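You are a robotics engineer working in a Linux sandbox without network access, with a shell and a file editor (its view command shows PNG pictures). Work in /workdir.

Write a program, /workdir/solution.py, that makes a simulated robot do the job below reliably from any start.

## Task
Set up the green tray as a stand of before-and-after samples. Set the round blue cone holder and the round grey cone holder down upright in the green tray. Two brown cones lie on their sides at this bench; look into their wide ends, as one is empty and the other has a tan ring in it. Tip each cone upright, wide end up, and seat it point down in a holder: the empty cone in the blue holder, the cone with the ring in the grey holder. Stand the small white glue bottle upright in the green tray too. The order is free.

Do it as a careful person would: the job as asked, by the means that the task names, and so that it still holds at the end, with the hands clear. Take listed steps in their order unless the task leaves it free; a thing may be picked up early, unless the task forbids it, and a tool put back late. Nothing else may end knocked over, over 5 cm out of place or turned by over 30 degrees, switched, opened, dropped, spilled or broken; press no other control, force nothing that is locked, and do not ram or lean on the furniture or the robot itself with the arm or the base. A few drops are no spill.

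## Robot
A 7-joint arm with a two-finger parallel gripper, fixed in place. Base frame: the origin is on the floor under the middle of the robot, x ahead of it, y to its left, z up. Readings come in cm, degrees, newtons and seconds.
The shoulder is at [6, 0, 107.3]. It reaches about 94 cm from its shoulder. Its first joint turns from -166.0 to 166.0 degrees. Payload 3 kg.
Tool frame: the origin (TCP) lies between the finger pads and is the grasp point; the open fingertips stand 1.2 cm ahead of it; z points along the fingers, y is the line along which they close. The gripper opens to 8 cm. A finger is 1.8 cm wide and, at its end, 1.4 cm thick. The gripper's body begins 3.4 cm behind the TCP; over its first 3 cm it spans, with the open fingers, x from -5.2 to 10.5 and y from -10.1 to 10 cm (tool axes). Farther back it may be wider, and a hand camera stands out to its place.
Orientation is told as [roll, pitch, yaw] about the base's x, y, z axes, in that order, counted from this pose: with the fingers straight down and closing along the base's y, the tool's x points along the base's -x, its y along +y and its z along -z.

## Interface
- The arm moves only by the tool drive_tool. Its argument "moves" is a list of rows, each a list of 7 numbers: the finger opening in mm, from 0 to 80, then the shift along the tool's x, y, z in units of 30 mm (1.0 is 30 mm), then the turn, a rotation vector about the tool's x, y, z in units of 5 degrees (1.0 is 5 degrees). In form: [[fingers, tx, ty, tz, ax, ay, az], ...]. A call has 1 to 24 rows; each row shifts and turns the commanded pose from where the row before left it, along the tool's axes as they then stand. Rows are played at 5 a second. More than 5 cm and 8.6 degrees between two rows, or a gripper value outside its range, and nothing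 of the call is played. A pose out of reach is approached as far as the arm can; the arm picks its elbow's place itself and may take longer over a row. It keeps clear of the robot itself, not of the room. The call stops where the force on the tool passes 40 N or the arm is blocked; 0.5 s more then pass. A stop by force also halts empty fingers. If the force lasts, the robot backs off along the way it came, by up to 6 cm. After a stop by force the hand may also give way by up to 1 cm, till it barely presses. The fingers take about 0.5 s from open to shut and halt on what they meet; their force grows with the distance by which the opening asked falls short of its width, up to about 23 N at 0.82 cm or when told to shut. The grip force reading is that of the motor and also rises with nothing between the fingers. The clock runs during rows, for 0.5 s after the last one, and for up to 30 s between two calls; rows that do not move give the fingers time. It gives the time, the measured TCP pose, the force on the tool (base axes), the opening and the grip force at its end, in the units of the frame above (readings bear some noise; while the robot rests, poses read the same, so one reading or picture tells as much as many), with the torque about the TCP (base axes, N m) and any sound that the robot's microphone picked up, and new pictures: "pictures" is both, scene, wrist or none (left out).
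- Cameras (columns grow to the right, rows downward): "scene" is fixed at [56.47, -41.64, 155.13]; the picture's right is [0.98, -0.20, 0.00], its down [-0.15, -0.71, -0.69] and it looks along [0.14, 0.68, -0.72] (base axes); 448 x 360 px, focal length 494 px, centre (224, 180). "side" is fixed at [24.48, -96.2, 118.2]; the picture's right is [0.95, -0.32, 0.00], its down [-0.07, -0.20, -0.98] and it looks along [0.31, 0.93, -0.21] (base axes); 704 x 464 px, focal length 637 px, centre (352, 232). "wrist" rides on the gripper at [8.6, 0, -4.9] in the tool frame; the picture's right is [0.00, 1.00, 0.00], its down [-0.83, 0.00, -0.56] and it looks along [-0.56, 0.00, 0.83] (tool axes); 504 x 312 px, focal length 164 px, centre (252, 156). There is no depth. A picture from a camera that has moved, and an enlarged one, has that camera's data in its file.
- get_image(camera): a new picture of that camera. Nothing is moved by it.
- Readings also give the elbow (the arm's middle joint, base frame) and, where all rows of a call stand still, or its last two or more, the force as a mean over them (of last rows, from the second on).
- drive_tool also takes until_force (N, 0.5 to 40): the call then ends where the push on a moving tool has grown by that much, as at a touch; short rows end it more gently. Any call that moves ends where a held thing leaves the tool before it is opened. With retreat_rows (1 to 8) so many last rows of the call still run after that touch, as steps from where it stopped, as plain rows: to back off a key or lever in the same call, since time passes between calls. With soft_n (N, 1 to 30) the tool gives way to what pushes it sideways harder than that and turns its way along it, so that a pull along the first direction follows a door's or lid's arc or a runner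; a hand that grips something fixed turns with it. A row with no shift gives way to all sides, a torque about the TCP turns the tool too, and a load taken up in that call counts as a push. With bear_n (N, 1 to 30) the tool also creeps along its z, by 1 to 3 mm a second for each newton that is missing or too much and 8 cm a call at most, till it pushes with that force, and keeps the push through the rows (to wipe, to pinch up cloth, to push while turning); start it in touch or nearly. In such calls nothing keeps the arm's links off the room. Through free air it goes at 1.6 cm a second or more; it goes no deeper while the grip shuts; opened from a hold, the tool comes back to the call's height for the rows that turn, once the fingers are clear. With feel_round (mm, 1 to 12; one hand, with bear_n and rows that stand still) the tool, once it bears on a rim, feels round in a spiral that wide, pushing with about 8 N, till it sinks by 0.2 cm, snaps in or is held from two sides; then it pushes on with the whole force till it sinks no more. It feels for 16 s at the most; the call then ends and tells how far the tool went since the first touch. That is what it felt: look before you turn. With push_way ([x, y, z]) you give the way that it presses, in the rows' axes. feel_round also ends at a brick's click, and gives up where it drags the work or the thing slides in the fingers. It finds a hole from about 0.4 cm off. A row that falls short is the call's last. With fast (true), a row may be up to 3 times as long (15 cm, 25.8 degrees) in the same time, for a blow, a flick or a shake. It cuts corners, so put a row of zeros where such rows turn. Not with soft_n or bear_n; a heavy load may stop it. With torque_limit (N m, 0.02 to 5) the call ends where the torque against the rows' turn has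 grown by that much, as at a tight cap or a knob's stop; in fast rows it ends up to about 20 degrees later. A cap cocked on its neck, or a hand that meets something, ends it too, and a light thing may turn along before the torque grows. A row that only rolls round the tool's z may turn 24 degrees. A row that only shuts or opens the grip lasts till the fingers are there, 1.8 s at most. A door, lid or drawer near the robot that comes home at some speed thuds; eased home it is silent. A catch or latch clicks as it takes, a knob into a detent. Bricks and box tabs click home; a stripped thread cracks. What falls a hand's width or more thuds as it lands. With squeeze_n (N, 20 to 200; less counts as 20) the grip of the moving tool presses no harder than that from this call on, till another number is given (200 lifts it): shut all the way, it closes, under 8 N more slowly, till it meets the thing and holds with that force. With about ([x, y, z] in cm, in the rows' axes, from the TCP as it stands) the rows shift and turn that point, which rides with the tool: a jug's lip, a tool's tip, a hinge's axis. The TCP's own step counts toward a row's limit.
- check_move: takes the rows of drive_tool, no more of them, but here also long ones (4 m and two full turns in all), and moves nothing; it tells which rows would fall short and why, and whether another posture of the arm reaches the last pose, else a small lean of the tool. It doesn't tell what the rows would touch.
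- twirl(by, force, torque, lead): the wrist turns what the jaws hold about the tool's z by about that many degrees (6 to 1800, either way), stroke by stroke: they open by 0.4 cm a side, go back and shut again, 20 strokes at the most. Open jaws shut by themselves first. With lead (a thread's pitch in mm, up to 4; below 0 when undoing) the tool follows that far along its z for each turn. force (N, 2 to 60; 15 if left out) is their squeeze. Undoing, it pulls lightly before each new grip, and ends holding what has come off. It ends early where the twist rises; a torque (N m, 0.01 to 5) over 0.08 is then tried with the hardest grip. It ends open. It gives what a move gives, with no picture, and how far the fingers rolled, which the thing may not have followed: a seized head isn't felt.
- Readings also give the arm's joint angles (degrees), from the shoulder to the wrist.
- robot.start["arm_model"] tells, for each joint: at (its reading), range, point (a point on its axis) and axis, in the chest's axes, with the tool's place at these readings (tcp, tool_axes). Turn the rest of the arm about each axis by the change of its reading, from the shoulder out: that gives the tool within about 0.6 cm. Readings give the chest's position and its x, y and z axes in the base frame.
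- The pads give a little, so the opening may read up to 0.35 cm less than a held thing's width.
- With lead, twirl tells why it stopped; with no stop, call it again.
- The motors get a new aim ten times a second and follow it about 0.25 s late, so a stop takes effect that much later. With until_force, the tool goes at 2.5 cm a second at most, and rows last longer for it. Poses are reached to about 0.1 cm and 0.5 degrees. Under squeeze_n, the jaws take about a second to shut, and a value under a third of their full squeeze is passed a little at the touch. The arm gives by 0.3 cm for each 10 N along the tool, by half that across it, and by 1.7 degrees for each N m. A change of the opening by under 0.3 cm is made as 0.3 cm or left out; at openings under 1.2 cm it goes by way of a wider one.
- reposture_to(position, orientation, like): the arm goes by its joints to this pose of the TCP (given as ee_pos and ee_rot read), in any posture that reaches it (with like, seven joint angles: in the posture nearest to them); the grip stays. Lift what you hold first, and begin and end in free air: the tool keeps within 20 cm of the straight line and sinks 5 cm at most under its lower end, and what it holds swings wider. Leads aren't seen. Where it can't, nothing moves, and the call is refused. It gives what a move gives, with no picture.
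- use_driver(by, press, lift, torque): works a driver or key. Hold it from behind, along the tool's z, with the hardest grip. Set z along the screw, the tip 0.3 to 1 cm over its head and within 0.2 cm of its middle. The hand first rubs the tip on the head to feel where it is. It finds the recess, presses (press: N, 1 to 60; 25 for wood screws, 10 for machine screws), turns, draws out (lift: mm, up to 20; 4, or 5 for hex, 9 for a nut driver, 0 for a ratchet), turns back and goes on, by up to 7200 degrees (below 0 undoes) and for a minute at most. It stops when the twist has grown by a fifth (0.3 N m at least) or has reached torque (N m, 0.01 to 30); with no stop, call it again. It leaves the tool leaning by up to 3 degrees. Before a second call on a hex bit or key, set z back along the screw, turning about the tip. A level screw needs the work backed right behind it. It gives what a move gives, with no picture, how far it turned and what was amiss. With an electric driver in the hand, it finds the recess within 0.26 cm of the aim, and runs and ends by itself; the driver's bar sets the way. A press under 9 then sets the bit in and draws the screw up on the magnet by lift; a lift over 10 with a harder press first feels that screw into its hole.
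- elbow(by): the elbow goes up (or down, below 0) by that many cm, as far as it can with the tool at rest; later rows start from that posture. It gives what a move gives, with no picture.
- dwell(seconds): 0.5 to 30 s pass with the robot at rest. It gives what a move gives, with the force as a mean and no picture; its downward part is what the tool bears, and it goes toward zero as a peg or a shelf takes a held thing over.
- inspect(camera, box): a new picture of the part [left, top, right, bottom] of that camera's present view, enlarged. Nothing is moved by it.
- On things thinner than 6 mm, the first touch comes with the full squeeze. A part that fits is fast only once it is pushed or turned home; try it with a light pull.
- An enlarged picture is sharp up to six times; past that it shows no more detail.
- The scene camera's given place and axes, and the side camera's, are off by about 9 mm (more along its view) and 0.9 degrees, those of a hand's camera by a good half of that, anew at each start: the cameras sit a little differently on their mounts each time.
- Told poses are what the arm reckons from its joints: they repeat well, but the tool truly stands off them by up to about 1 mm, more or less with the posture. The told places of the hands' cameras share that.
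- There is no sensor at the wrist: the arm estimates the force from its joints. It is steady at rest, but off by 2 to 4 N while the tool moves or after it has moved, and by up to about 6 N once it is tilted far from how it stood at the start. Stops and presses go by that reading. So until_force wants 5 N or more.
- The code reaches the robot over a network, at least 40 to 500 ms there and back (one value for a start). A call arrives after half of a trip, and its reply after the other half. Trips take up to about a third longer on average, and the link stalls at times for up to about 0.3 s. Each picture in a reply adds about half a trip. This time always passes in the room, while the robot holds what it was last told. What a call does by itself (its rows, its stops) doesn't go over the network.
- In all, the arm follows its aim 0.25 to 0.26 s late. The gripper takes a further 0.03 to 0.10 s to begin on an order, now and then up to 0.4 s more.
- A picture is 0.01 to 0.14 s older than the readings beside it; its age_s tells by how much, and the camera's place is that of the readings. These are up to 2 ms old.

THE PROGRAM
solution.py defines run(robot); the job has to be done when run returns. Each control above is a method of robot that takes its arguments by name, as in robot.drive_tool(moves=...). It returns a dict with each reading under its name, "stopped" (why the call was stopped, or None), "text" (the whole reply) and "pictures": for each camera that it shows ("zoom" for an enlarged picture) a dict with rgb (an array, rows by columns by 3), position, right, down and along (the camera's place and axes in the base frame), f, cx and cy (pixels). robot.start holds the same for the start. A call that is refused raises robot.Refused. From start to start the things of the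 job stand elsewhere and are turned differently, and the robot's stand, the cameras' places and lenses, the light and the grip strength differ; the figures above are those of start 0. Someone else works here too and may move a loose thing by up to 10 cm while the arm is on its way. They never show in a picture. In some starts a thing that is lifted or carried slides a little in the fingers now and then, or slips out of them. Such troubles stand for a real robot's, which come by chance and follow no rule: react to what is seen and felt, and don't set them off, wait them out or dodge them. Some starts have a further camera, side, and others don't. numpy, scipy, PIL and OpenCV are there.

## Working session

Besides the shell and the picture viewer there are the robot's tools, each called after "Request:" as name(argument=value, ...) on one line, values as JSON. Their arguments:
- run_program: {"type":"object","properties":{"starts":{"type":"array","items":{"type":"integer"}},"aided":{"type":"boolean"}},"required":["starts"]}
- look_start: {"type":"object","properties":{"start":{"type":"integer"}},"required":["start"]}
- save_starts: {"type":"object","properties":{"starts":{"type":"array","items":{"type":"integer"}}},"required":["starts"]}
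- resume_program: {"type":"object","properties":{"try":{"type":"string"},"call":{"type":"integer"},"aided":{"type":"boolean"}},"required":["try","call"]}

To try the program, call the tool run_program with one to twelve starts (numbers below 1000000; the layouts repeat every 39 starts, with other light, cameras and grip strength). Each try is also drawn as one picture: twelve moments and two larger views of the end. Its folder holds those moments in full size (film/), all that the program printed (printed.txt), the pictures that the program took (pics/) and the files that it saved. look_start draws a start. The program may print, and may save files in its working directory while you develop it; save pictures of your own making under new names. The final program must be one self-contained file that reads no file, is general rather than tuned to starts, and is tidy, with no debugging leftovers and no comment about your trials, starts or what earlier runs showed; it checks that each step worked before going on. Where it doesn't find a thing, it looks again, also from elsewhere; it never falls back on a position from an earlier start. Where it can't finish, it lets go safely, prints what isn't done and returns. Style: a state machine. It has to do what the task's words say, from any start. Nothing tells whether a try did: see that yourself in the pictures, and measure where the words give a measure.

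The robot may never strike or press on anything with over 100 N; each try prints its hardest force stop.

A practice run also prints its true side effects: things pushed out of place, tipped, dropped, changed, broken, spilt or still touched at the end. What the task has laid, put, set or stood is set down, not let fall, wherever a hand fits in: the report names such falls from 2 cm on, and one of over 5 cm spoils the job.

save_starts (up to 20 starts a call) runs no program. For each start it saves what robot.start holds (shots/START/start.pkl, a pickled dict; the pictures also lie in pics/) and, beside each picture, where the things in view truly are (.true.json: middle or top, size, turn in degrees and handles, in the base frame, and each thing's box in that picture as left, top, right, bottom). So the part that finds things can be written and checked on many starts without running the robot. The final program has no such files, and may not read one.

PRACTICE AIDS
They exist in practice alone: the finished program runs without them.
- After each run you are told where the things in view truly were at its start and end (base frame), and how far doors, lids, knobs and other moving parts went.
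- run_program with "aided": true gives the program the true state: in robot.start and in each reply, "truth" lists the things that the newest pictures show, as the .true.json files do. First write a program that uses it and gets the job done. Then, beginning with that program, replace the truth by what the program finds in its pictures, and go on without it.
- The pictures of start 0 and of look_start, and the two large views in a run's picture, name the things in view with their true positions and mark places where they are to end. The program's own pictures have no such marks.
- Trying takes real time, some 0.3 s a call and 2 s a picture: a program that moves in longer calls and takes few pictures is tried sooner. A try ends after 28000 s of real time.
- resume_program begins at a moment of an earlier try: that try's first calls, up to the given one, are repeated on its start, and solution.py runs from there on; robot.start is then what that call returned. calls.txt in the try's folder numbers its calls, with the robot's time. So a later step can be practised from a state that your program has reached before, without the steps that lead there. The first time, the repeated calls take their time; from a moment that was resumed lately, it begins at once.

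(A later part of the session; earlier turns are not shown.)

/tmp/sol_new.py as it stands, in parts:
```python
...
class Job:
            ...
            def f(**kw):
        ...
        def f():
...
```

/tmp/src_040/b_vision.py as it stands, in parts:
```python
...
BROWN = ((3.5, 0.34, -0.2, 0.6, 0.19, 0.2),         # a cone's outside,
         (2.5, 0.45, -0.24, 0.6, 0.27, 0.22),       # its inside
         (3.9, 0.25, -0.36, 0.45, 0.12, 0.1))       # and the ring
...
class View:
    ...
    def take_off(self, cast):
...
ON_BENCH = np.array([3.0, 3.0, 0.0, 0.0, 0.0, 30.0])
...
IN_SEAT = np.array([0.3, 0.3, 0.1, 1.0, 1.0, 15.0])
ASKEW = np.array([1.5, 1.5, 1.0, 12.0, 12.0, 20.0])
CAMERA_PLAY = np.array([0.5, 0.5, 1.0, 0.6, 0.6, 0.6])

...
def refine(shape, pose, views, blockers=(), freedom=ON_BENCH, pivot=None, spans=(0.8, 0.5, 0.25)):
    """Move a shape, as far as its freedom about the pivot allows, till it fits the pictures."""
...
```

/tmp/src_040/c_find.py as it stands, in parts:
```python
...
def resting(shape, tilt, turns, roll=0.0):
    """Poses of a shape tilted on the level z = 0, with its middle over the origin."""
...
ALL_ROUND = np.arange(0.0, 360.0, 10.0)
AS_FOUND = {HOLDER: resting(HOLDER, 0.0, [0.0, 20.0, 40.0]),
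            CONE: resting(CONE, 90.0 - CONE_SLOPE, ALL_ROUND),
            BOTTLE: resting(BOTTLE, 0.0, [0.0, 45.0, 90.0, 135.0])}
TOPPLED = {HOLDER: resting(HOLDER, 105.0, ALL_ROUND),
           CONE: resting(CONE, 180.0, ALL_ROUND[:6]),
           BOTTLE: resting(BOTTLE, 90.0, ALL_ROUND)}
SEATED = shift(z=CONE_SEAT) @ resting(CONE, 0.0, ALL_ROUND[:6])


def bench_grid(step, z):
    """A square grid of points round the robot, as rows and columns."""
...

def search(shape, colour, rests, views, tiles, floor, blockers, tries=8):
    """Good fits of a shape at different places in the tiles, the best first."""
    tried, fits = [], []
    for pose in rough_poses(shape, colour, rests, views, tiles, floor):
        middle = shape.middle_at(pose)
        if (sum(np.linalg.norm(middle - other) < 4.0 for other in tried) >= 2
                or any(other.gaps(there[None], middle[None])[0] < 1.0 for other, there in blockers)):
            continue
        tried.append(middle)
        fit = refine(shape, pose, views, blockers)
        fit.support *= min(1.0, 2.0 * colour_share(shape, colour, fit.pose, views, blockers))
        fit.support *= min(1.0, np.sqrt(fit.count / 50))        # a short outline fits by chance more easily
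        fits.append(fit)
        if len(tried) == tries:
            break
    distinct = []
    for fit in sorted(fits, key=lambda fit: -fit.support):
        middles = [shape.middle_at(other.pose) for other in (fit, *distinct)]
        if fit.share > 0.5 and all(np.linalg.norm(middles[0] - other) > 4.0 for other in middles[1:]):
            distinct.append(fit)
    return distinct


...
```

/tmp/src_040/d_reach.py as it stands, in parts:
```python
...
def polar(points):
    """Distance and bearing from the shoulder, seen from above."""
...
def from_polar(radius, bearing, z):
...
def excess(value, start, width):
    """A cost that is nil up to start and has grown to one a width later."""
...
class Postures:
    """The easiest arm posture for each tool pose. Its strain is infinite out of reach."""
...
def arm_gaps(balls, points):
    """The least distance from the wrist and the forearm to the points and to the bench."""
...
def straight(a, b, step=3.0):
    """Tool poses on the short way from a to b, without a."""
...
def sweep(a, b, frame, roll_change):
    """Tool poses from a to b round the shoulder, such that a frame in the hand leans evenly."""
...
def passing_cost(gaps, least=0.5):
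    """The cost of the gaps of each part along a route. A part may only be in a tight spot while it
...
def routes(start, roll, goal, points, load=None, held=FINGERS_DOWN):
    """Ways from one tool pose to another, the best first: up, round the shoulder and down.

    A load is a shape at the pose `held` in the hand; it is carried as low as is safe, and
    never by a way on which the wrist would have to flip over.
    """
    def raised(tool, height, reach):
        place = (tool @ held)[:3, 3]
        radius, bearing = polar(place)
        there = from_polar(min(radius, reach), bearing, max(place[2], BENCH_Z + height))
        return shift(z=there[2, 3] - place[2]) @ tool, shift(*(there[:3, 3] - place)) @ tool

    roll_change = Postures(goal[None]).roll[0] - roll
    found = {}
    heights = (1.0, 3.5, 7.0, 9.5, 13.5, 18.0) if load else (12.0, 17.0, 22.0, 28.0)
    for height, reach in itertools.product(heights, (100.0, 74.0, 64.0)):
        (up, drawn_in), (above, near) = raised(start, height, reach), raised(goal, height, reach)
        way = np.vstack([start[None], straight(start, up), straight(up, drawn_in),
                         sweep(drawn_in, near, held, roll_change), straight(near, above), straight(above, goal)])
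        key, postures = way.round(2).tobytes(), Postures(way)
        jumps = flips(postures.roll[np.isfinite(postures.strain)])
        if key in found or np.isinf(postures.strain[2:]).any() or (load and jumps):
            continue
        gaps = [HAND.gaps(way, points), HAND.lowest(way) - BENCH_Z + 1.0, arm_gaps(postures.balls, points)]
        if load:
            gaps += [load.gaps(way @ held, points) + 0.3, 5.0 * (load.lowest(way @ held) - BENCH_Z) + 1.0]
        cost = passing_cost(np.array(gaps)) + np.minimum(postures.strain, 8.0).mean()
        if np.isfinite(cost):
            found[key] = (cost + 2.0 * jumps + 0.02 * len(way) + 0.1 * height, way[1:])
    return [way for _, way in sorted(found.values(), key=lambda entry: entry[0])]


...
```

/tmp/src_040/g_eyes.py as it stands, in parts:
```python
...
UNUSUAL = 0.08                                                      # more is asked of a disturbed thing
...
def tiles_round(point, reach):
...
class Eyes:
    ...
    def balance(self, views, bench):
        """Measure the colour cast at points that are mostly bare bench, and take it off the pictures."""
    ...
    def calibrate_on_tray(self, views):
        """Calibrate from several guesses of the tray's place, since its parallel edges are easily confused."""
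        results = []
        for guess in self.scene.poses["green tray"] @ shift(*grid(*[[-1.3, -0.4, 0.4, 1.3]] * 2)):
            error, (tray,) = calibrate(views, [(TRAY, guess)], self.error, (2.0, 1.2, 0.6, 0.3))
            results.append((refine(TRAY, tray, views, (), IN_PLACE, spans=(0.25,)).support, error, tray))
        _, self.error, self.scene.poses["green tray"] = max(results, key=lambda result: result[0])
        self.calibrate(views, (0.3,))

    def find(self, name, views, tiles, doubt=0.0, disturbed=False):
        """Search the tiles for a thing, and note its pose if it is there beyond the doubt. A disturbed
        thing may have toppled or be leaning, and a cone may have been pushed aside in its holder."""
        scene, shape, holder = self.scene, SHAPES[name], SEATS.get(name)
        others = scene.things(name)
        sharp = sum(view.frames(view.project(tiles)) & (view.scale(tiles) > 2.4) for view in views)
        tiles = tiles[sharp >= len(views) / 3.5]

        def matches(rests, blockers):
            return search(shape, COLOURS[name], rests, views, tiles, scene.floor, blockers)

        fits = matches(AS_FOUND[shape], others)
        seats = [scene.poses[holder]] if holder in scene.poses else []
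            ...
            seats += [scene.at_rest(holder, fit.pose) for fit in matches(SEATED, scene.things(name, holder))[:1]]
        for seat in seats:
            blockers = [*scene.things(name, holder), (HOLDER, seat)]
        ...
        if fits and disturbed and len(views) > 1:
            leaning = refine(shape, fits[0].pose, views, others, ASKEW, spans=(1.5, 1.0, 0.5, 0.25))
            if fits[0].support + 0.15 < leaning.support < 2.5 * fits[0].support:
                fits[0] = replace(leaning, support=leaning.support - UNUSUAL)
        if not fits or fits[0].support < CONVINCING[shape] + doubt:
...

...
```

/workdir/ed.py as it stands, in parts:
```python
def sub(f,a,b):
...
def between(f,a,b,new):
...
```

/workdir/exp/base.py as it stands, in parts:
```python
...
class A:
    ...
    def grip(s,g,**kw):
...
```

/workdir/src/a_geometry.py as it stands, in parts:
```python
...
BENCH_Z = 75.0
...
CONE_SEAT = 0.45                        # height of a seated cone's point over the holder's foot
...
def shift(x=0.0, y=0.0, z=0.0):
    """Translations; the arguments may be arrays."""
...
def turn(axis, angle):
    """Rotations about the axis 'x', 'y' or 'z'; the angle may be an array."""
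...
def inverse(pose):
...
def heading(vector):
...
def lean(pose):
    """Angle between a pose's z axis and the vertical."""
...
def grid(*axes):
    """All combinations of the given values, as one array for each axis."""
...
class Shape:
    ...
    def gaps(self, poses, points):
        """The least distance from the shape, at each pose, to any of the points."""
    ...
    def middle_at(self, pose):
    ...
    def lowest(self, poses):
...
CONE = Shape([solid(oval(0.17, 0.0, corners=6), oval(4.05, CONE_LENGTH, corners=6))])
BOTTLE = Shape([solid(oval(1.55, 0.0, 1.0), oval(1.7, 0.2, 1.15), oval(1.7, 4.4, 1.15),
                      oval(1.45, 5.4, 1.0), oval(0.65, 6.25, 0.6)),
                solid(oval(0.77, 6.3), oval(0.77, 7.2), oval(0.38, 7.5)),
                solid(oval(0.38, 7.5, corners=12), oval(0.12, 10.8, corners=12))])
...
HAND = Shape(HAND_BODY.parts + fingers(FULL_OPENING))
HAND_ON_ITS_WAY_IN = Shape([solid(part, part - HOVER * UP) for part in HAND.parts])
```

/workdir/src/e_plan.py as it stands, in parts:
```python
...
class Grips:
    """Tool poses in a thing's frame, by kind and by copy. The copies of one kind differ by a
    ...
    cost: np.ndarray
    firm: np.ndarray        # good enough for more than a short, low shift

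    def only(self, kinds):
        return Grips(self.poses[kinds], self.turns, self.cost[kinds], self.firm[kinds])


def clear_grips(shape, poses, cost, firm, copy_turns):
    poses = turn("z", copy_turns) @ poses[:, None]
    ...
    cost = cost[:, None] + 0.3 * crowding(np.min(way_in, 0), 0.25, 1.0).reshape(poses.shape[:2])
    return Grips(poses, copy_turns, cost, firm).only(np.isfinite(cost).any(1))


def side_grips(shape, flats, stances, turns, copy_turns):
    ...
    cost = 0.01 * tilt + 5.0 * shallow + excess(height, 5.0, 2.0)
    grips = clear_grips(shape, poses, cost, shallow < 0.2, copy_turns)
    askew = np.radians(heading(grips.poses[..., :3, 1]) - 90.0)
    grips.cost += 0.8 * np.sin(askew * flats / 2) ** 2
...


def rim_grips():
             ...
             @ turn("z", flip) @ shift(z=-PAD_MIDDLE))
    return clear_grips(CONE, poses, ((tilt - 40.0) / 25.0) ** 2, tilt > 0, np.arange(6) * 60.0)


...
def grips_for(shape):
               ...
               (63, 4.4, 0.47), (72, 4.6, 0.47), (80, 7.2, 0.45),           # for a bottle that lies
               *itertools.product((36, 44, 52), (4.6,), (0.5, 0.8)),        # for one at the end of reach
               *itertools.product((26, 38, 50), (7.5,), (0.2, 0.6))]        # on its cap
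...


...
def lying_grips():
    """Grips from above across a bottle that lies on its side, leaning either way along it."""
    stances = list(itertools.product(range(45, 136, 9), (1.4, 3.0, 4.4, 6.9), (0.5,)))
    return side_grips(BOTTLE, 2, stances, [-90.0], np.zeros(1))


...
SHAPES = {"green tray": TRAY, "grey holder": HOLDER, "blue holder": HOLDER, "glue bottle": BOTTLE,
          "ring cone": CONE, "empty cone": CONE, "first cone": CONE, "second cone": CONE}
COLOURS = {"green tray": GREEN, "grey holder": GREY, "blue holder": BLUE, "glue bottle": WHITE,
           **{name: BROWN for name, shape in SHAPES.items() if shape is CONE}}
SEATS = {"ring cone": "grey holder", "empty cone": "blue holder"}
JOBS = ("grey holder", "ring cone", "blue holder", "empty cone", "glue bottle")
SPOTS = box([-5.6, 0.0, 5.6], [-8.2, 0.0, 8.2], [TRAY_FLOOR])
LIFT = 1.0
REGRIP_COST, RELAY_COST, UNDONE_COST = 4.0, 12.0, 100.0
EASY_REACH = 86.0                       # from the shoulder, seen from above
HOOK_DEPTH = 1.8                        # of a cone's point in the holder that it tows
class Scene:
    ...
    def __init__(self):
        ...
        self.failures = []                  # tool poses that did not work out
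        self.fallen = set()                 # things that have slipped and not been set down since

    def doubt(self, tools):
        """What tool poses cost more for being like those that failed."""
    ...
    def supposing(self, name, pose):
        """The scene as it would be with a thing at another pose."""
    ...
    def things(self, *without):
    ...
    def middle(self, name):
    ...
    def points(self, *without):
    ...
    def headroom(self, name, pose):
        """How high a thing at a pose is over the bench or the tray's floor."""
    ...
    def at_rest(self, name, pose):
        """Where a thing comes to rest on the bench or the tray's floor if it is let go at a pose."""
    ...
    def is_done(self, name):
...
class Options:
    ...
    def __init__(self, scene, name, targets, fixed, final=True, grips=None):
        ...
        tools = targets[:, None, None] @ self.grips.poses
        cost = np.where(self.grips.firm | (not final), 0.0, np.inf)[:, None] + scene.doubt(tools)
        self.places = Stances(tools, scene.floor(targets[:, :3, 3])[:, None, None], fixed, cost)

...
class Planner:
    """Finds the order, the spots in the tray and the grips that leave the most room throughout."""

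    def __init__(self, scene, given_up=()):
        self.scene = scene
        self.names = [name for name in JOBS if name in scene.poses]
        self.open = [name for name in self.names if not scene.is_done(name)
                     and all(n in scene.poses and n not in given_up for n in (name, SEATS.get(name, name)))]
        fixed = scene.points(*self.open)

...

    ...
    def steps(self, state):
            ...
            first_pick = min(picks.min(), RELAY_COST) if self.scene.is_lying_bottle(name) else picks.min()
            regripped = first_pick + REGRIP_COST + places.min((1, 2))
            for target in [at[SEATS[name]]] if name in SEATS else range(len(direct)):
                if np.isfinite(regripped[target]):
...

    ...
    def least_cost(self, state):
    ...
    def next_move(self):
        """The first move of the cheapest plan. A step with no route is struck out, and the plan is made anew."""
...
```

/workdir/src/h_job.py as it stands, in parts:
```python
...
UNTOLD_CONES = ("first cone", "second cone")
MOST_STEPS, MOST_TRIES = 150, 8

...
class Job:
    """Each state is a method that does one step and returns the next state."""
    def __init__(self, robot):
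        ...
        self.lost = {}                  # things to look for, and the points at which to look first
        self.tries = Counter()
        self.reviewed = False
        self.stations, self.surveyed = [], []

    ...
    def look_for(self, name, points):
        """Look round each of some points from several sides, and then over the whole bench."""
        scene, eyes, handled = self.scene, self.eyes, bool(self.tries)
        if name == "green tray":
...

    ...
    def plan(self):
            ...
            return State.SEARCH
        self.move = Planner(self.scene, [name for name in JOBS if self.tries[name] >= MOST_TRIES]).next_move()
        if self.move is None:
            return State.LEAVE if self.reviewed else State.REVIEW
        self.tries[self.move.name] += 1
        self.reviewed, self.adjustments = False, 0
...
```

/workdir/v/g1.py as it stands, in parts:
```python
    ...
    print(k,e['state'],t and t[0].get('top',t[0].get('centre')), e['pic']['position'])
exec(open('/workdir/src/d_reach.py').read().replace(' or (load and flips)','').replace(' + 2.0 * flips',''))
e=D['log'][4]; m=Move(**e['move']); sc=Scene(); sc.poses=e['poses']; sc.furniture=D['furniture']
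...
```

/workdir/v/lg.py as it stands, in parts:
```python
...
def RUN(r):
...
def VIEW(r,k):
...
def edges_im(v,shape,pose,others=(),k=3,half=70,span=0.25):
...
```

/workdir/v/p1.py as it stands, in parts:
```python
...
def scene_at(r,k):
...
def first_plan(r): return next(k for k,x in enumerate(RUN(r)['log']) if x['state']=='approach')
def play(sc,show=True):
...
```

```bash
cd /workdir && python - <<'E'
from ed import *
sub('e_plan.py','''(1.4, 3.0, 4.4, 6.9), (0.5,)))
''','''(1.4, 3.0, 4.4, 6.9), (0.5, 0.95)))
''')
E
bash mk.sh; cd v; cat > p12.py <<'E'
from p1 import *
import time,data,dev
def grips_used(sc):
    out=[]
    for k in range(10):
        pl=Planner(sc); m=pl.next_move()
        if m is None: break
        s=m.name.split()[0]+'*'*(not m.final)
        if 'glue' in s:
            pts=sc.points(m.name); tools=np.array([m.origin@m.grip,m.goal@m.grip]); po=Postures(tools); g=np.minimum(HAND_ON_ITS_WAY_IN.gaps(tools,pts),arm_gaps(po.balls,pts))
            s+='(z%.1f t%.0f r%.0f>%.0f gap %.1f %.1f st %.1f %.1f)'%(m.grip[2,3],180-lean(m.grip),*polar(tools[:,:3,3])[0],*g,*po.strain)
        out.append(s); sc.poses[m.name]=m.goal
        if all(sc.is_done(n) for n in JOBS): break
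    return ' '.join(out),[n for n in JOBS if not sc.is_done(n)]
if __name__=='__main__':
  extra=float(sys.argv[1]); g=grips_for(BOTTLE); g.cost+=extra*(g.poses[:,:,2,3]>6)
  for r in sys.argv[2:]:
    sc=scene_at(r,first_plan(r)); t=time.time()
    print(r,'%.1f'%Planner(sc).least_cost((0,)*5),*grips_used(sc),flush=True)
E
export OMP_NUM_THREADS=1 OPENBLAS_NUM_THREADS=1; R=$(for i in $(seq 348 359); do echo 040:$i; done)
(python p12.py 0 $R > /tmp/o1 2>&1 & python p12.py 4 $R > /tmp/o2 2>&1; wait); cat /tmp/o1; echo; cat /tmp/o2
```

```text
040:348 20.9 grey ring blue* glue(z7.5 t26 r86>66 gap 2.4 2.5 st 0.0 0.2) blue empty []
040:349 10.1 grey ring glue(z7.5 t38 r90>67 gap 1.6 1.5 st 1.1 0.2) blue empty []
040:350 17.8 grey ring blue* glue(z7.5 t26 r84>66 gap 1.8 2.5 st 0.1 0.2) blue empty []
040:351 16.1 grey ring glue(z7.5 t50 r90>49 gap 1.3 1.9 st 2.1 0.2) blue empty []
040:352 17.5 grey glue(z7.5 t50 r91>80 gap 2.7 1.5 st 1.1 0.3) ring blue empty []
040:353 8.2 grey ring blue glue(z7.5 t26 r77>66 gap 2.8 2.4 st 0.2 0.2) empty []
040:354 8.7 grey ring glue(z7.5 t38 r88>64 gap 3.0 2.0 st 0.2 0.1) blue empty []
040:355 14.6 grey ring blue glue(z7.5 t50 r90>63 gap 1.1 1.1 st 1.3 0.4) empty []
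040:356 13.3 grey ring blue empty glue(z7.5 t26 r84>59 gap 2.6 3.0 st 0.0 0.0) []
040:357 10.6 grey ring blue glue(z7.5 t26 r77>70 gap 2.4 2.8 st 0.2 0.2) empty []
040:358 13.8 grey ring blue glue(z7.5 t38 r88>67 gap 1.0 1.6 st 1.5 0.4) empty []
040:359 20.1 grey ring glue(z7.5 t26 r81>62 gap 1.8 2.3 st 0.1 0.3) blue* blue empty []

040:348 21.6 grey ring glue(z4.3 t32 r86>66 gap 2.5 2.4 st 0.8 0.2) blue* blue empty []
040:349 12.1 grey ring blue empty glue*(z4.6 t44 r89>77 gap 2.1 3.0 st 1.0 0.3) glue(z4.3 t40 r78>66 gap 3.0 1.5 st 0.2 0.3) []
040:350 18.8 grey ring glue(z4.3 t40 r84>66 gap 1.5 1.9 st 0.2 1.2) blue* blue empty []
040:351 20.1 grey ring glue(z7.5 t50 r90>49 gap 1.3 1.9 st 2.1 0.2) blue empty []
040:352 21.3 grey ring blue glue*(z4.6 t44 r90>74 gap 3.0 3.0 st 1.8 0.3) glue*(z4.3 t40 r75>75 gap 3.0 3.0 st 0.4 0.4) glue*(z4.3 t40 r75>75 gap 3.0 3.0 st 0.4 0.4) glue*(z4.3 t40 r75>75 gap 3.0 3.0 st 0.4 0.4) glue*(z4.3 t40 r75>75 gap 3.0 3.0 st 0.4 0.4) glue*(z4.3 t40 r75>75 gap 3.0 3.0 st 0.4 0.4) glue*(z4.3 t40 r75>75 gap 3.0 3.0 st 0.4 0.4) ['empty cone', 'glue bottle']
040:353 8.6 grey ring glue(z4.3 t32 r77>66 gap 1.6 1.8 st 0.2 0.2) blue empty []
040:354 10.1 grey ring glue(z4.3 t32 r88>63 gap 2.3 1.6 st 1.3 0.1) blue empty []
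040:355 16.5 grey ring blue empty glue*(z4.6 t52 r90>76 gap 1.4 3.0 st 1.9 0.5) glue*(z4.3 t32 r76>76 gap 3.0 3.0 st 0.2 0.2) glue*(z4.3 t32 r76>76 gap 3.0 3.0 st 0.2 0.2) glue*(z4.3 t32 r76>76 gap 3.0 3.0 st 0.2 0.2) glue*(z4.3 t32 r76>76 gap 3.0 3.0 st 0.2 0.2) glue*(z4.3 t32 r76>76 gap 3.0 3.0 st 0.2 0.2) ['glue bottle']
040:356 15.5 grey ring glue(z4.3 t40 r84>67 gap 1.5 1.9 st 0.2 1.0) blue* blue empty []
040:357 10.7 grey ring glue(z4.3 t40 r77>70 gap 2.3 2.1 st 0.6 0.4) blue empty []
040:358 16.5 grey ring blue empty glue*(z4.3 t48 r88>75 gap 1.0 3.0 st 1.6 0.4) glue*(z4.3 t40 r75>75 gap 3.0 3.0 st 0.2 0.2) glue*(z4.3 t40 r75>75 gap 3.0 3.0 st 0.2 0.2) glue*(z4.3 t40 r75>75 gap 3.0 3.0 st 0.2 0.2) glue*(z4.3 t40 r75>75 gap 3.0 3.0 st 0.2 0.2) glue*(z4.3 t40 r75>75 gap 3.0 3.0 st 0.2 0.2) ['glue bottle']
040:359 21.4 glue(z4.3 t40 r81>70 gap 1.5 1.7 st 0.3 0.7) grey ring blue* blue empty []
```

```bash
cd /workdir && python - <<'E'
from ed import *
sub('e_plan.py','''    firm: np.ndarray        # good enough for more than a short, low shift
''','''    risk: np.ndarray        # of losing the thing, if it is to go further than a short, low shift
''')
sub('e_plan.py','self.cost[kinds], self.firm[kinds])','self.cost[kinds], self.risk[kinds])')
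sub('e_plan.py','def clear_grips(shape, poses, cost, firm, copy_turns):','def clear_grips(shape, poses, cost, risk, copy_turns):')
sub('e_plan.py','Grips(poses, copy_turns, cost, firm)','Grips(poses, copy_turns, cost, risk)')
sub('e_plan.py','''    grips = clear_grips(shape, poses, cost, shallow < 0.2, copy_turns)
''','''    grips = clear_grips(shape, poses, cost, np.where(shallow < 0.25, excess(height, 5.0, 1.0), np.inf), copy_turns)
''')
sub('e_plan.py','((tilt - 40.0) / 25.0) ** 2, tilt > 0, np.arange(6) * 60.0)','((tilt - 40.0) / 25.0) ** 2, np.zeros(len(tilt)), np.arange(6) * 60.0)')
sub('e_plan.py','''        cost = np.where(self.grips.firm | (not final), 0.0, np.inf)[:, None] + scene.doubt(tools)
''','''        cost = scene.doubt(tools) + (self.grips.risk[:, None] if final else 0.0)
''')
sub('e_plan.py','''            regripped = first_pick + REGRIP_COST + places.min((1, 2))
''','''            regripped = (first_pick + REGRIP_COST * (1 + self.scene.tries[name] / 2)
                         + (places + self.options[name].grips.cost.min(1, keepdims=True)).min((1, 2)))
''')
sub('e_plan.py','''        self.fallen = set()                 # things''','''        self.tries = Counter()              # how often the hand has gone for each thing
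        self.fallen = set()                 # things''')
sub('e_plan.py','''    def __init__(self, scene, given_up=()):''','''    def __init__(self, scene):''')
sub('e_plan.py','''        self.open = [name for name in self.names if not scene.is_done(name)
                     and all(n in scene.poses and n not in given_up for n in (name, SEATS.get(name, name)))]
''','''        workable = [name for name in self.names if scene.is_done(name) or scene.tries[name] < MOST_TRIES]
        self.open = [name for name in workable if not scene.is_done(name) and SEATS.get(name, name) in workable]
''')
sub('e_plan.py','LIFT = 1.0\n','LIFT = 1.0\nMOST_TRIES = 10                         # for each thing\n')
sub('h_job.py','MOST_STEPS, MOST_TRIES = 150, 8','MOST_STEPS = 180')
sub('h_job.py','        self.tries = Counter()\n','')
sub('h_job.py','bool(self.tries)','bool(self.scene.tries)')
sub('h_job.py','Planner(self.scene, [name for name in JOBS if self.tries[name] >= MOST_TRIES]).next_move()','Planner(self.scene).next_move()')
sub('h_job.py','self.tries[self.move.name] += 1','self.scene.tries[self.move.name] += 1')
sub('/workdir/v/p1.py','        sc.poses[m.name]=m.goal\n','        sc.poses[m.name]=m.goal; sc.tries[m.name]+=1\n')
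sub('/workdir/v/p12.py','sc.poses[m.name]=m.goal','sc.poses[m.name]=m.goal; sc.tries[m.name]+=1')
E
grep -n "shallow" src/e_plan.py; bash mk.sh; cd v
export OMP_NUM_THREADS=1 OPENBLAS_NUM_THREADS=1
(python p12.py 0 $(for i in $(seq 348 359); do echo 040:$i; done) 021:119 021:120 021:122 021:125 021:128 021:129 > /tmp/o1 2>&1 & python p12.py 0 021:130 021:131 021:132 021:134 021:135 022:202 022:203 022:207 022:210 022:211 022:213 022:218 022:219 022:221 022:224 022:225 > /tmp/o2 2>&1; wait); cat /tmp/o1; echo; cat /tmp/o2
```

```text
32:    shallow = np.maximum(short - PAD_MIDDLE, 0.0)
33:    cost = 0.01 * tilt + 5.0 * shallow + excess(height, 5.0, 2.0)
34:    grips = clear_grips(shape, poses, cost, np.where(shallow < 0.25, excess(height, 5.0, 1.0), np.inf), copy_turns)
040:348 21.7 grey ring glue(z4.3 t32 r86>66 gap 2.5 2.4 st 0.8 0.2) blue* blue empty []
040:349 10.2 grey ring glue(z4.6 t44 r89>66 gap 2.0 1.7 st 1.0 2.1) blue empty []
040:350 18.9 grey ring glue(z4.3 t40 r84>66 gap 1.5 1.9 st 0.2 1.2) blue* blue empty []
040:351 20.5 grey ring glue*(z7.5 t50 r90>77 gap 1.3 3.0 st 2.1 0.6) glue(z4.3 t32 r77>49 gap 2.4 2.3 st 0.3 0.0) blue empty []
040:352 21.3 grey ring glue*(z7.5 t50 r91>78 gap 2.7 2.1 st 1.1 0.6) glue(z4.3 t40 r78>71 gap 2.2 2.5 st 0.6 0.4) blue empty []
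040:353 8.6 grey ring glue(z4.3 t32 r77>66 gap 1.6 1.8 st 0.2 0.2) blue empty []
040:354 9.9 grey ring glue(z4.6 t44 r88>64 gap 2.4 1.3 st 0.3 0.2) blue empty []
040:355 15.9 grey ring glue(z4.6 t44 r90>64 gap 0.8 1.5 st 2.2 0.2) blue empty []
040:356 15.3 grey ring glue(z4.6 t36 r84>60 gap 1.2 2.0 st 0.2 0.0) blue empty []
040:357 10.7 grey ring glue(z4.3 t40 r77>70 gap 2.3 2.1 st 0.6 0.4) blue empty []
040:358 17.0 grey ring glue(z4.6 t44 r88>66 gap 1.0 1.7 st 1.4 2.1) blue empty []
040:359 20.6 grey ring glue(z4.6 t44 r80>64 gap 2.0 1.5 st 0.4 0.2) blue* blue empty []
021:119 8.5 grey ring glue(z4.3 t32 r77>66 gap 1.5 2.4 st 0.2 0.2) blue empty []
021:120 9.3 grey ring glue(z4.6 t44 r88>64 gap 2.4 1.5 st 0.3 0.2) blue empty []
021:122 15.6 grey ring glue(z4.3 t40 r84>67 gap 1.5 1.9 st 0.2 1.0) blue* blue empty []
021:125 24.7 grey ring glue(z4.6 t44 r81>64 gap 0.5 1.5 st 0.6 0.2) blue* blue empty []
021:128 11.0 grey ring glue(z4.6 t44 r90>66 gap 3.0 1.7 st 1.2 2.1) blue empty []
021:129 10.9 grey ring glue(z4.3 t32 r74>66 gap 1.6 2.4 st 0.4 0.2) blue empty []

021:130 109.2 grey ring glue(z4.3 t32 r80>58 gap 1.9 2.2 st 0.3 0.0) blue ['empty cone']
021:131 16.5 grey blue ring glue(z4.6 t36 r73>55 gap 1.9 1.5 st 0.8 0.2) empty []
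021:132 22.0 grey ring glue(z4.6 t44 r79>64 gap 1.6 1.5 st 0.5 0.2) blue* blue empty []
021:134 10.9 grey ring glue(z4.6 t36 r86>67 gap 2.4 1.7 st 0.3 0.2) blue empty []
021:135 18.3 grey ring blue empty glue(z4.3 t32 r77>58 gap 3.0 2.2 st 0.3 0.0) []
022:202 19.9 grey ring blue glue(z7.5 t38 r88>67 gap 0.8 1.5 st 1.1 0.4) empty []
022:203 21.3 grey ring glue(z4.6 t44 r81>64 gap 1.1 1.5 st 0.6 0.2) blue* blue empty []
022:207 10.9 grey ring glue(z4.3 t32 r74>66 gap 1.7 1.8 st 0.4 0.2) blue empty []
022:210 22.7 grey ring glue(z4.6 t44 r78>64 gap 1.3 1.5 st 0.2 0.2) blue* blue empty []
022:211 14.6 grey ring glue(z4.3 t32 r80>66 gap 1.5 2.4 st 0.3 0.2) blue empty []
022:213 16.8 blue grey ring empty glue(z4.3 t32 r77>58 gap 3.0 2.2 st 0.2 0.0) []
022:218 18.9 grey ring glue(z4.3 t32 r84>62 gap 2.5 2.0 st 0.2 0.0) blue* blue empty []
022:219 22.5 grey ring blue empty glue*(z4.3 t56 r87>78 gap 0.8 3.0 st 2.1 0.8) glue(z4.3 t40 r78>62 gap 2.5 1.5 st 1.0 0.4) []
022:221 11.8 grey ring glue(z4.6 t36 r85>67 gap 2.6 2.2 st 0.2 0.4) blue empty []
022:224 19.5 grey ring glue(z4.3 t32 r87>71 gap 3.0 2.3 st 0.2 0.2) blue* blue empty []
022:225 11.4 grey ring glue(z4.3 t32 r74>56 gap 2.2 2.2 st 0.3 0.0) blue empty []
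```

```bash
cd /workdir && python - <<'E'
from ed import *
sub('e_plan.py','np.where(shallow < 0.25,','np.where(shallow < 0.2,')
sub('e_plan.py','(4.6,), (0.5, 0.8)),        #','(4.6,), (0.45, 0.8)),       #')
between('d_reach.py','''    A load is a shape at the pose''','''        key, postures = way''','''    A load is a shape at the pose `held` in the hand. It is carried as low as is safe, best raised
    where it would not fall out of reach, and never by a way on which the wrist would have to flip over.
    """
    def raised(tool, height, reach):
        place = (tool @ held)[:3, 3]
        radius, bearing = polar(place)
        there = from_polar(min(radius, reach), bearing, max(place[2], BENCH_Z + height))
        return shift(z=there[2, 3] - place[2]) @ tool, shift(*(there[:3, 3] - place)) @ tool

    roll_change = Postures(goal[None]).roll[0] - roll
    found = {}
    heights = (1.0, 3.5, 7.0, 9.5, 13.5, 18.0) if load else (12.0, 17.0, 22.0, 28.0)
    for height, reach, in_first in itertools.product(heights, (100.0, 74.0, 64.0), {False, bool(load)}):
        (corner, drawn_in), (above, near) = raised(start, height, reach), raised(goal, height, reach)
        if in_first:
            corner = shift(z=start[2, 3] - corner[2, 3]) @ drawn_in
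        way = np.vstack([start[None], straight(start, corner), straight(corner, drawn_in),
                         sweep(drawn_in, near, held, roll_change), straight(near, above), straight(above, goal)])
''')
sub('d_reach.py','''        cost = passing_cost(np.array(gaps)) + np.minimum(postures.strain, 8.0).mean()
''','''        cost = passing_cost(np.array(gaps)) + np.minimum(postures.strain, 8.0).mean()
        if load and height > 2.0:
            cost += 0.3 * max(polar(corner[:3, 3])[0] - 75.0, 0.0)
''')
E
bash mk.sh; sed -n '/^def routes/,/^def viewp/p' src/d_reach.py; cd v; cat > p13.py <<'E'
from p1 import *
for r in sys.argv[1:]:
    sc=scene_at(r,first_plan(r)); out=[]
    for k in range(10):
        m=Planner(sc).next_move()
        if m is None: break
        st=shift(z=LIFT)@m.origin@m.grip; sh=SHAPES[m.name]; pts=sc.points(m.name)
        w=routes(st,Postures(st[None]).roll[0],m.over_goal,pts,sh,inverse(m.grip))[0]; L=w@inverse(m.grip); z=sh.lowest(L)-BENCH_Z; rr=polar(w[:,:3,3])[0]
        k=np.argmax(z>3) if (z>3).any() else -1
        out.append('%s r%.0f up@%.0f h%.0f g%.1f/%.1f'%(m.name.split()[0]+'*'*(not m.final),polar(st[:3,3])[0],rr[k],z.max(),HAND.gaps(w,pts).min(),sh.gaps(L,pts).min()))
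        sc.poses[m.name]=m.goal; sc.tries[m.name]+=1
        if all(sc.is_done(n) for n in JOBS): break
    print(r,' | '.join(out),[n for n in JOBS if not sc.is_done(n)],flush=True)
E
export OMP_NUM_THREADS=1 OPENBLAS_NUM_THREADS=1
(python p13.py $(for i in $(seq 348 353); do echo 040:$i; done) > /tmp/o1 2>&1 & python p13.py $(for i in $(seq 354 359); do echo 040:$i; done) 021:130 022:130 > /tmp/o2 2>&1; wait); cat /tmp/o1 /tmp/o2
```

```text
def routes(start, roll, goal, points, load=None, held=FINGERS_DOWN):
    """Ways from one tool pose to another, the best first: up, round the shoulder and down.

    A load is a shape at the pose `held` in the hand. It is carried as low as is safe, best raised
    where it would not fall out of reach, and never by a way on which the wrist would have to flip over.
    """
    def raised(tool, height, reach):
        place = (tool @ held)[:3, 3]
        radius, bearing = polar(place)
        there = from_polar(min(radius, reach), bearing, max(place[2], BENCH_Z + height))
        return shift(z=there[2, 3] - place[2]) @ tool, shift(*(there[:3, 3] - place)) @ tool

    roll_change = Postures(goal[None]).roll[0] - roll
    found = {}
    heights = (1.0, 3.5, 7.0, 9.5, 13.5, 18.0) if load else (12.0, 17.0, 22.0, 28.0)
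    for height, reach, in_first in itertools.product(heights, (100.0, 74.0, 64.0), {False, bool(load)}):
        (corner, drawn_in), (above, near) = raised(start, height, reach), raised(goal, height, reach)
        if in_first:
            corner = shift(z=start[2, 3] - corner[2, 3]) @ drawn_in
        way = np.vstack([start[None], straight(start, corner), straight(corner, drawn_in),
                         sweep(drawn_in, near, held, roll_change), straight(near, above), straight(above, goal)])
        key, postures = way.round(2).tobytes(), Postures(way)
        jumps = flips(postures.roll[np.isfinite(postures.strain)])
        if key in found or np.isinf(postures.strain[2:]).any() or (load and jumps):
            continue
        gaps = [HAND.gaps(way, points), HAND.lowest(way) - BENCH_Z + 1.0, arm_gaps(postures.balls, points)]
        if load:
            gaps += [load.gaps(way @ held, points) + 0.3, 5.0 * (load.lowest(way @ held) - BENCH_Z) + 1.0]
        cost = passing_cost(np.array(gaps)) + np.minimum(postures.strain, 8.0).mean()
        if load and height > 2.0:
            cost += 0.3 * max(polar(corner[:3, 3])[0] - 75.0, 0.0)
        if np.isfinite(cost):
            found[key] = (cost + 2.0 * jumps + 0.02 * len(way) + 0.1 * height, way[1:])
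    return [way for _, way in sorted(found.values(), key=lambda entry: entry[0])]


def viewpoints(target, direction, mount, points, distance=14.0):
040:348 grey r62 up@62 h7 g1.2/1.6 | ring r63 up@63 h10 g2.4/1.5 | glue r86 up@86 h7 g2.2/2.0 | blue* r90 up@76 h2 g1.5/3.0 | blue r77 up@74 h7 g2.3/1.6 | empty r68 up@68 h10 g3.0/1.5 []
040:349 grey r62 up@62 h10 g1.5/1.6 | ring r63 up@64 h7 g2.8/1.5 | glue r89 up@89 h10 g2.0/3.0 | blue r81 up@74 h10 g2.3/1.6 | empty r68 up@68 h10 g3.0/1.5 []
040:350 grey r62 up@62 h10 g2.8/1.6 | ring r63 up@64 h7 g2.5/1.5 | glue r83 up@83 h10 g0.8/2.6 | blue* r90 up@76 h2 g2.6/3.0 | blue r77 up@74 h10 g2.4/1.6 | empty r68 up@68 h10 g3.0/1.5 []
040:351 grey r78 up@74 h10 g1.5/1.5 | ring r54 up@54 h10 g3.0/1.5 | glue* r90 up@77 h2 g2.1/2.7 | glue r77 up@74 h7 g3.0/2.0 | blue r89 up@74 h10 g1.6/1.8 | empty r66 up@66 h10 g3.0/1.5 []
040:352 grey r67 up@67 h10 g1.5/1.5 | ring r68 up@71 h7 g2.3/1.5 | glue* r91 up@78 h2 g2.9/3.0 | glue r78 up@78 h7 g1.7/2.0 | blue r85 up@85 h10 g1.8/1.6 | empty r72 up@72 h10 g3.0/1.5 []
040:353 grey r62 up@62 h10 g2.7/1.6 | ring r63 up@64 h7 g2.5/1.5 | glue r77 up@77 h10 g2.2/2.6 | blue r81 up@74 h10 g2.4/1.6 | empty r68 up@68 h10 g3.0/1.5 []
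040:354 grey r58 up@58 h10 g1.5/1.6 | ring r59 up@59 h10 g2.6/1.5 | glue r88 up@88 h14 g1.3/2.8 | blue r81 up@74 h10 g2.4/1.6 | empty r66 up@66 h10 g3.0/1.5 []
040:355 grey r72 up@72 h7 g1.5/1.7 | ring r59 up@59 h10 g3.0/1.5 | glue r90 up@90 h10 g0.8/3.0 | blue r85 up@85 h10 g2.0/1.6 | empty r66 up@66 h10 g2.9/1.5 []
040:356 grey r65 up@65 h10 g3.0/1.5 | ring r64 up@64 h7 g2.5/1.5 | glue r84 up@84 h7 g1.8/2.0 | blue* r89 up@89 h7 g3.0/3.0 | blue r79 up@74 h10 g1.9/1.6 | empty r74 up@74 h10 g3.0/1.5 []
040:357 grey r78 up@74 h10 g2.6/1.6 | ring r66 up@66 h10 g3.0/1.5 | glue r77 up@64 h10 g2.0/2.6 | blue r87 up@87 h10 g1.3/1.6 | empty r68 up@68 h10 g3.0/1.5 []
040:358 grey r62 up@62 h7 g1.0/1.6 | ring r63 up@64 h7 g2.2/1.5 | glue r88 up@88 h14 g1.0/3.0 | blue r85 up@74 h10 g1.4/1.6 | empty r68 up@68 h10 g3.0/1.5 []
040:359 grey r59 up@59 h10 g1.5/1.5 | ring r59 up@59 h10 g3.0/1.5 | glue r81 up@81 h14 g1.3/2.6 | blue* r90 up@78 h1 g3.0/3.0 | blue r79 up@74 h10 g1.7/1.7 | empty r66 up@66 h10 g3.0/1.5 []
021:130 grey r77 up@74 h10 g1.4/1.5 | ring r63 up@64 h7 g2.8/1.5 | glue r80 up@80 h7 g1.8/2.0 | blue r87 up@87 h10 g1.6/1.7 ['empty cone']
022:130 grey r77 up@74 h10 g1.1/1.6 | ring r63 up@64 h7 g2.3/1.5 | glue r80 up@80 h7 g2.8/2.0 | blue r87 up@87 h10 g1.6/1.7 | empty r68 up@68 h10 g3.0/1.5 []
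```

```bash
cd /workdir && cp /tmp/src_040/d_reach.py src/d_reach.py && bash mk.sh && cd v && python - <<'E'
from p1 import *
for r in ('021:130','022:130'):
    sc=scene_at(r,first_plan(r)); print(r,{n:(sc.middle(n).round(1).tolist(),round(heading(p[:3,2]))) for n,p in sc.poses.items() if 'cone' in n})
E
```

```text
021:130 {'ring cone': ([7.6, 58.6, 77.2], 85), 'empty cone': ([45.2, 54.5, 76.8], -15)}
022:130 {'empty cone': ([45.3, 54.5, 76.8], -15), 'ring cone': ([7.6, 58.6, 77.2], 85)}
```

```bash
cd /workdir/v && export OMP_NUM_THREADS=1 OPENBLAS_NUM_THREADS=1 && python - <<'E'
from p1 import *
for r in ('021:130','022:130'):
    sc=scene_at(r,first_plan(r)); p=sc.poses['empty cone']; pl=Planner(sc); o=pl.options['empty cone']
    print(r,len(sc.furniture),o.picks.cost.min(),KDTree(sc.furniture).query(sc.middle('empty cone')),lean(p),CONE.lowest(p)); f=sc.furniture; near=f[np.linalg.norm(f-sc.middle('empty cone'),axis=1)<25]; print(len(near),near.min(0) if len(near) else '',near.max(0) if len(near) else '')
E
```

```text
021:130 2946 inf (11.553992319987312, np.int64(1481)) 71.00000000000001 75.0
185 [43.  35.5 75.5] [70.  74.5 87.5]
022:130 2753 1.4630691123541282 (23.248517009608218, np.int64(1080)) 71.00000000000001 75.0
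41 [68.5 55.  75.5] [70.  62.5 84.5]
```

```bash
cd /workdir && python - <<'E'
from ed import *
sub('c_find.py','''SEATED = shift(z=CONE_SEAT) @ resting(CONE, 0.0, ALL_ROUND[:6])
''','''SEATED = shift(z=CONE_SEAT) @ resting(CONE, 0.0, ALL_ROUND[:6])
PERCHED = [np.vstack([shift(z=height) @ turn("z", ALL_ROUND[::2]) @ turn("x", tilt) @ shift(*-CONE.middle)
                      for tilt in (30.0, 55.0, 80.0, 105.0)]) for height in (4.0, 7.0)]
''')
sub('c_find.py','''def search(shape, colour, rests, views, tiles, floor, blockers, tries=8):''','''def search(shape, colour, rests, views, tiles, floor, blockers, freedom, tries=8):''')
sub('c_find.py','''        fit = refine(shape, pose, views, blockers)
''','''        fit = refine(shape, pose, views, blockers, freedom, spans=(1.5, 1.0, 0.5, 0.25) if freedom is ASKEW else (0.8, 0.5, 0.25))
''')
between('g_eyes.py','''        def matches(rests, blockers):''','''        for seat in seats:''','''        def matches(rests, blockers=others, freedom=ON_BENCH, tiles=tiles):
            return search(shape, COLOURS[name], rests, views, tiles, scene.floor, blockers, freedom)

        unusual = matches(TOPPLED[shape]) if disturbed else []
        seats = [scene.poses[holder]] if holder in scene.poses else []
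        if disturbed and holder:
            by_tray = tiles[np.linalg.norm(tiles - scene.middle("green tray"), axis=1) < 24.0]
            unusual += [fit for rests in PERCHED for fit in matches(rests, others, ASKEW, by_tray)]
            seats += [scene.at_rest(holder, fit.pose) for fit in matches(SEATED, scene.things(name, holder))[:1]]
        fits = matches(AS_FOUND[shape]) + [replace(fit, support=fit.support - UNUSUAL) for fit in unusual]
''')
E
bash mk.sh; cd v; cat > c2.py <<'E'
from p1 import *
import time
r='040:352'; d=RUN(r)
def V(k):
    v=VIEW(r,k); v.take_off(CAST); return v
class Rob: Refused=RuntimeError; start=d['start']
job=Job(Rob()); sc=job.scene; s=scene_at(r,38); sc.poses,sc.furniture,sc.bench=s.poses,s.furniture,s.bench
bearing=polar(sc.middle('green tray'))[1]; CAST=np.zeros(3)
job.eyes.balance([V(k) for k in range(3)],from_polar(*grid(np.arange(60.0,90.0,2.0),bearing-np.arange(15.0,32.0)),BENCH_Z)[:,:3,3]); CAST=job.eyes.cast
for ks in ((38,39),(38,39,40,41),(40,41)):
    views=[V(k) for k in ks]; sc.poses.pop('empty cone',None); t=time.time(); tiles=tiles_round(np.array([13,62,80.]),20)
    for rests in PERCHED: print([(round(f.support,2),CONE.middle_at(f.pose).round(1).tolist(),round(lean(f.pose))) for f in search(CONE,BROWN,rests,views,tiles,sc.floor,sc.things(),ASKEW)[:2]])
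    ok=job.eyes.find('empty cone',views,tiles,disturbed=True); print(ks,ok,'%.1fs'%(time.time()-t))
    if ok:
        print(sc.middle('empty cone'),lean(sc.poses['empty cone']),heading(sc.poses['empty cone'][:3,2]))
        cv2.imwrite('a.png',np.hstack([edges_im(V(k),CONE,sc.poses['empty cone'],sc.things('empty cone'),k=3,half=55) for k in (38,39,40,41)]))
        s2=sc.supposing('empty cone',sc.poses['empty cone']); print(play(s2))
E
export OMP_NUM_THREADS=1 OPENBLAS_NUM_THREADS=1; python c2.py
```

```text
[(np.float64(0.43), [5.0, 51.0, 78.7], 58), (np.float64(0.42), [16.8, 53.1, 79.5], 116)]
[(np.float64(0.99), [10.7, 62.5, 82.3], 72), (np.float64(0.46), [14.2, 59.6, 82.9], 63)]
(38, 39) True 10.6s
[10.69 62.54 82.34] 71.50285166693669 -1.965418212015319
  empty cone  1 cost   1.6 | r63.6 tilt 39 to 126 st 0.2 q7 -100 | r63.4 tilt 40 to-118 st 0.2 q7  -42 | [0.01 8.59] set()
(['empty'], [])
[(np.float64(0.34), [12.9, 53.7, 79.1], 76), (np.float64(0.32), [10.0, 63.1, 81.2], 81)]
[(np.float64(0.99), [10.7, 62.5, 82.3], 72), (np.float64(0.38), [14.5, 60.5, 81.5], 95)]
(38, 39, 40, 41) True 14.2s
[10.67 62.54 82.34] 71.76232690525892 -2.0171517794999865
  empty cone  1 cost   1.6 | r63.7 tilt 40 to 126 st 0.2 q7 -100 | r63.4 tilt 40 to-118 st 0.2 q7  -42 | [0.01 8.59] set()
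(['empty'], [])
[(np.float64(0.48), [7.2, 62.9, 79.0], 77), (np.float64(0.48), [17.1, 52.4, 78.4], 58)]
[(np.float64(0.98), [10.6, 62.6, 82.3], 72), (np.float64(0.41), [15.5, 60.1, 82.6], 73)]
(40, 41) True 7.9s
[10.64 62.55 82.32] 71.81199905135148 -2.21280458324742
  empty cone  1 cost   1.7 | r63.6 tilt 40 to 126 st 0.2 q7  -94 | r63.4 tilt 40 to-118 st 0.2 q7  -42 | [0.01 8.59] set()
(['empty'], [])
```

View /workdir/v/a.png

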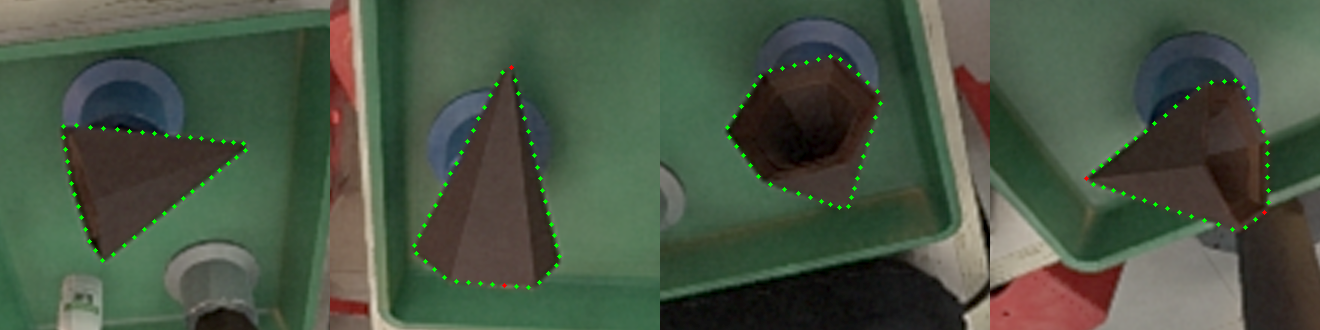

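```bash
cd /workdir && python - <<'E'
from ed import *
sub('c_find.py','''floor, blockers, freedom, tries=8):''','''floor, blockers, tries=8, **fitting):''')
sub('c_find.py','''        fit = refine(shape, pose, views, blockers, freedom, spans=(1.5, 1.0, 0.5, 0.25) if freedom is ASKEW else (0.8, 0.5, 0.25))
''','''        fit = refine(shape, pose, views, blockers, **fitting)
''')
sub('b_vision.py','''ASKEW = np.array([1.5, 1.5, 1.0, 12.0, 12.0, 20.0])
''','''ASKEW = {"freedom": np.array([1.5, 1.5, 1.0, 12.0, 12.0, 20.0]), "spans": (1.5, 1.0, 0.5, 0.25)}
''')
sub('g_eyes.py','''        def matches(rests, blockers=others, freedom=ON_BENCH, tiles=tiles):
            return search(shape, COLOURS[name], rests, views, tiles, scene.floor, blockers, freedom)
''','''        def matches(rests, blockers=others, tiles=tiles, **fitting):
            return search(shape, COLOURS[name], rests, views, tiles, scene.floor, blockers, **fitting)
''')
sub('g_eyes.py','matches(rests, others, ASKEW, by_tray)','matches(rests, others, by_tray, **ASKEW)')
sub('g_eyes.py','''            leaning = refine(shape, fits[0].pose, views, others, ASKEW, spans=(1.5, 1.0, 0.5, 0.25))
            if fits[0].support + 0.15 < leaning.support < 2.5 * fits[0].support:
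''','''            leaning = refine(shape, fits[0].pose, views, others, **ASKEW)
            sunk = scene.headroom(name, leaning.pose) < -0.4
            if not sunk and fits[0].support + 0.15 < leaning.support < 2.5 * fits[0].support:
''')
sub('g_eyes.py','''thing may have toppled or be leaning, and a cone may have been pushed aside in its holder."""''','''thing may have toppled or be leaning; a cone may also lie on top of something, or have been
        pushed aside in its holder."""''')
E
bash mk.sh; sed -n '/    def find(/,/    def track/p' src/g_eyes.py; cat mkr.sh; cat exp/topple.py; ls exp; grep -n "get_image" runs/040_start352/calls.txt | sed -n 34,40p;  grep -n "get_image" runs/040_start350/calls.txt | sed -n 26,30p; grep -n "get_image" runs/040_start348/calls.txt | sed -n 40,44p
```

```text
    def find(self, name, views, tiles, doubt=0.0, disturbed=False):
        """Search the tiles for a thing, and note its pose if it is there beyond the doubt. A disturbed
        thing may have toppled or be leaning; a cone may also lie on top of something, or have been
        pushed aside in its holder."""
        scene, shape, holder = self.scene, SHAPES[name], SEATS.get(name)
        others = scene.things(name)
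        sharp = sum(view.frames(view.project(tiles)) & (view.scale(tiles) > 2.4) for view in views)
        tiles = tiles[sharp >= len(views) / 3.5]

        def matches(rests, blockers=others, tiles=tiles, **fitting):
            return search(shape, COLOURS[name], rests, views, tiles, scene.floor, blockers, **fitting)

        unusual = matches(TOPPLED[shape]) if disturbed else []
        seats = [scene.poses[holder]] if holder in scene.poses else []
        if disturbed and holder:
            by_tray = tiles[np.linalg.norm(tiles - scene.middle("green tray"), axis=1) < 24.0]
            unusual += [fit for rests in PERCHED for fit in matches(rests, others, by_tray, **ASKEW)]
            seats += [scene.at_rest(holder, fit.pose) for fit in matches(SEATED, scene.things(name, holder))[:1]]
        fits = matches(AS_FOUND[shape]) + [replace(fit, support=fit.support - UNUSUAL) for fit in unusual]
        for seat in seats:
            blockers = [*scene.things(name, holder), (HOLDER, seat)]
            seated = refine(CONE, seat @ shift(z=CONE_SEAT), views, blockers, IN_SEAT)
            if seated.share > 0.5:
                fits.append(replace(seated, support=self.support(name, seated, views)))
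        fits.sort(key=lambda fit: -fit.support)
        self.hunches[name] = [fit.pose[:3, 3] for fit in fits if fit.support > 0.3]
        if fits and disturbed and len(views) > 1:
            leaning = refine(shape, fits[0].pose, views, others, **ASKEW)
            sunk = scene.headroom(name, leaning.pose) < -0.4
            if not sunk and fits[0].support + 0.15 < leaning.support < 2.5 * fits[0].support:
                fits[0] = replace(leaning, support=leaning.support - UNUSUAL)
        if not fits or fits[0].support < CONVINCING[shape] + doubt:
            return False
        scene.poses[name] = fits[0].pose
        if holder and lean(fits[0].pose) < 7 and not scene.is_done(name):
            scene.poses[holder] = scene.at_rest(holder, fits[0].pose)
        return True

    def track(self, name, views, closely=False):
cd /workdir
(cat src/[a-z]_*.py; echo; echo "RESUME=('$1',$2,'$3')"; cat exp/resume.py $4 exp/devlog.py) > solution.py


# ======== development only: mishandle a thing once, to practise the recovery
_place = Job.place
_done = []
def _mishandle(self):
    arm, move = self.arm, self.move
    if _done or move.name != VICTIM or not move.final:
        return _place(self)
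    _done.append(1)
    thing = arm.pose @ inverse(move.grip)
    if MODE == 'tilt':
        way = unit((self.scene.middle("green tray") - thing[:3, 3]) * (1 - UP) + [0.1, 0, 0])
        foot = thing[:3, 3]
        arm.move_to(shift(*foot) @ twist(np.cross(UP, way) * 30.0) @ shift(*-foot) @ arm.pose)
    else:
        tray = self.scene.poses["green tray"]
        local = apply(inverse(tray), thing[None, :3, 3])[0]
        side = np.sign(apply(inverse(tray), move.origin[None, :3, 3])[0])
        target = apply(tray, np.array([[side[0] * MODE, 0.0, 7.0]]))[0]
        arm.move_to(shift(z=target[2] - thing[2, 3]) @ arm.pose)
        arm.move_to(shift(*(target - thing[:3, 3]) * (1 - UP)) @ arm.pose)
    arm.set_fingers(FULL_OPENING)
    arm.move_to(arm.pose @ shift(z=-6.0))
    arm.set_fingers(0.0)
    return self.dropped()
Job.place = _mishandle
aided1.py
base.py
cal.py
devlog.py
e1.py
e2.py
e3.py
e4.py
e5.py
forcetow.py
resume.py
topple.py
x1.py
130:130 239.3 s get_image
135:135 246.4 s get_image
138:138 252.2 s get_image
146:146 260.8 s get_image
149:149 264.8 s get_image
154:154 275.2 s get_image
157:157 279.3 s get_image
100:100 192.3 s get_image
105:105 199.7 s get_image
114:114 208.8 s get_image
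117:117 212.8 s get_image
120:120 223.9 s get_image
164:164 367.5 s get_image
169:169 376.7 s get_image
178:178 390.1 s get_image
181:181 395.3 s get_image
186:186 412.2 s get_image
```

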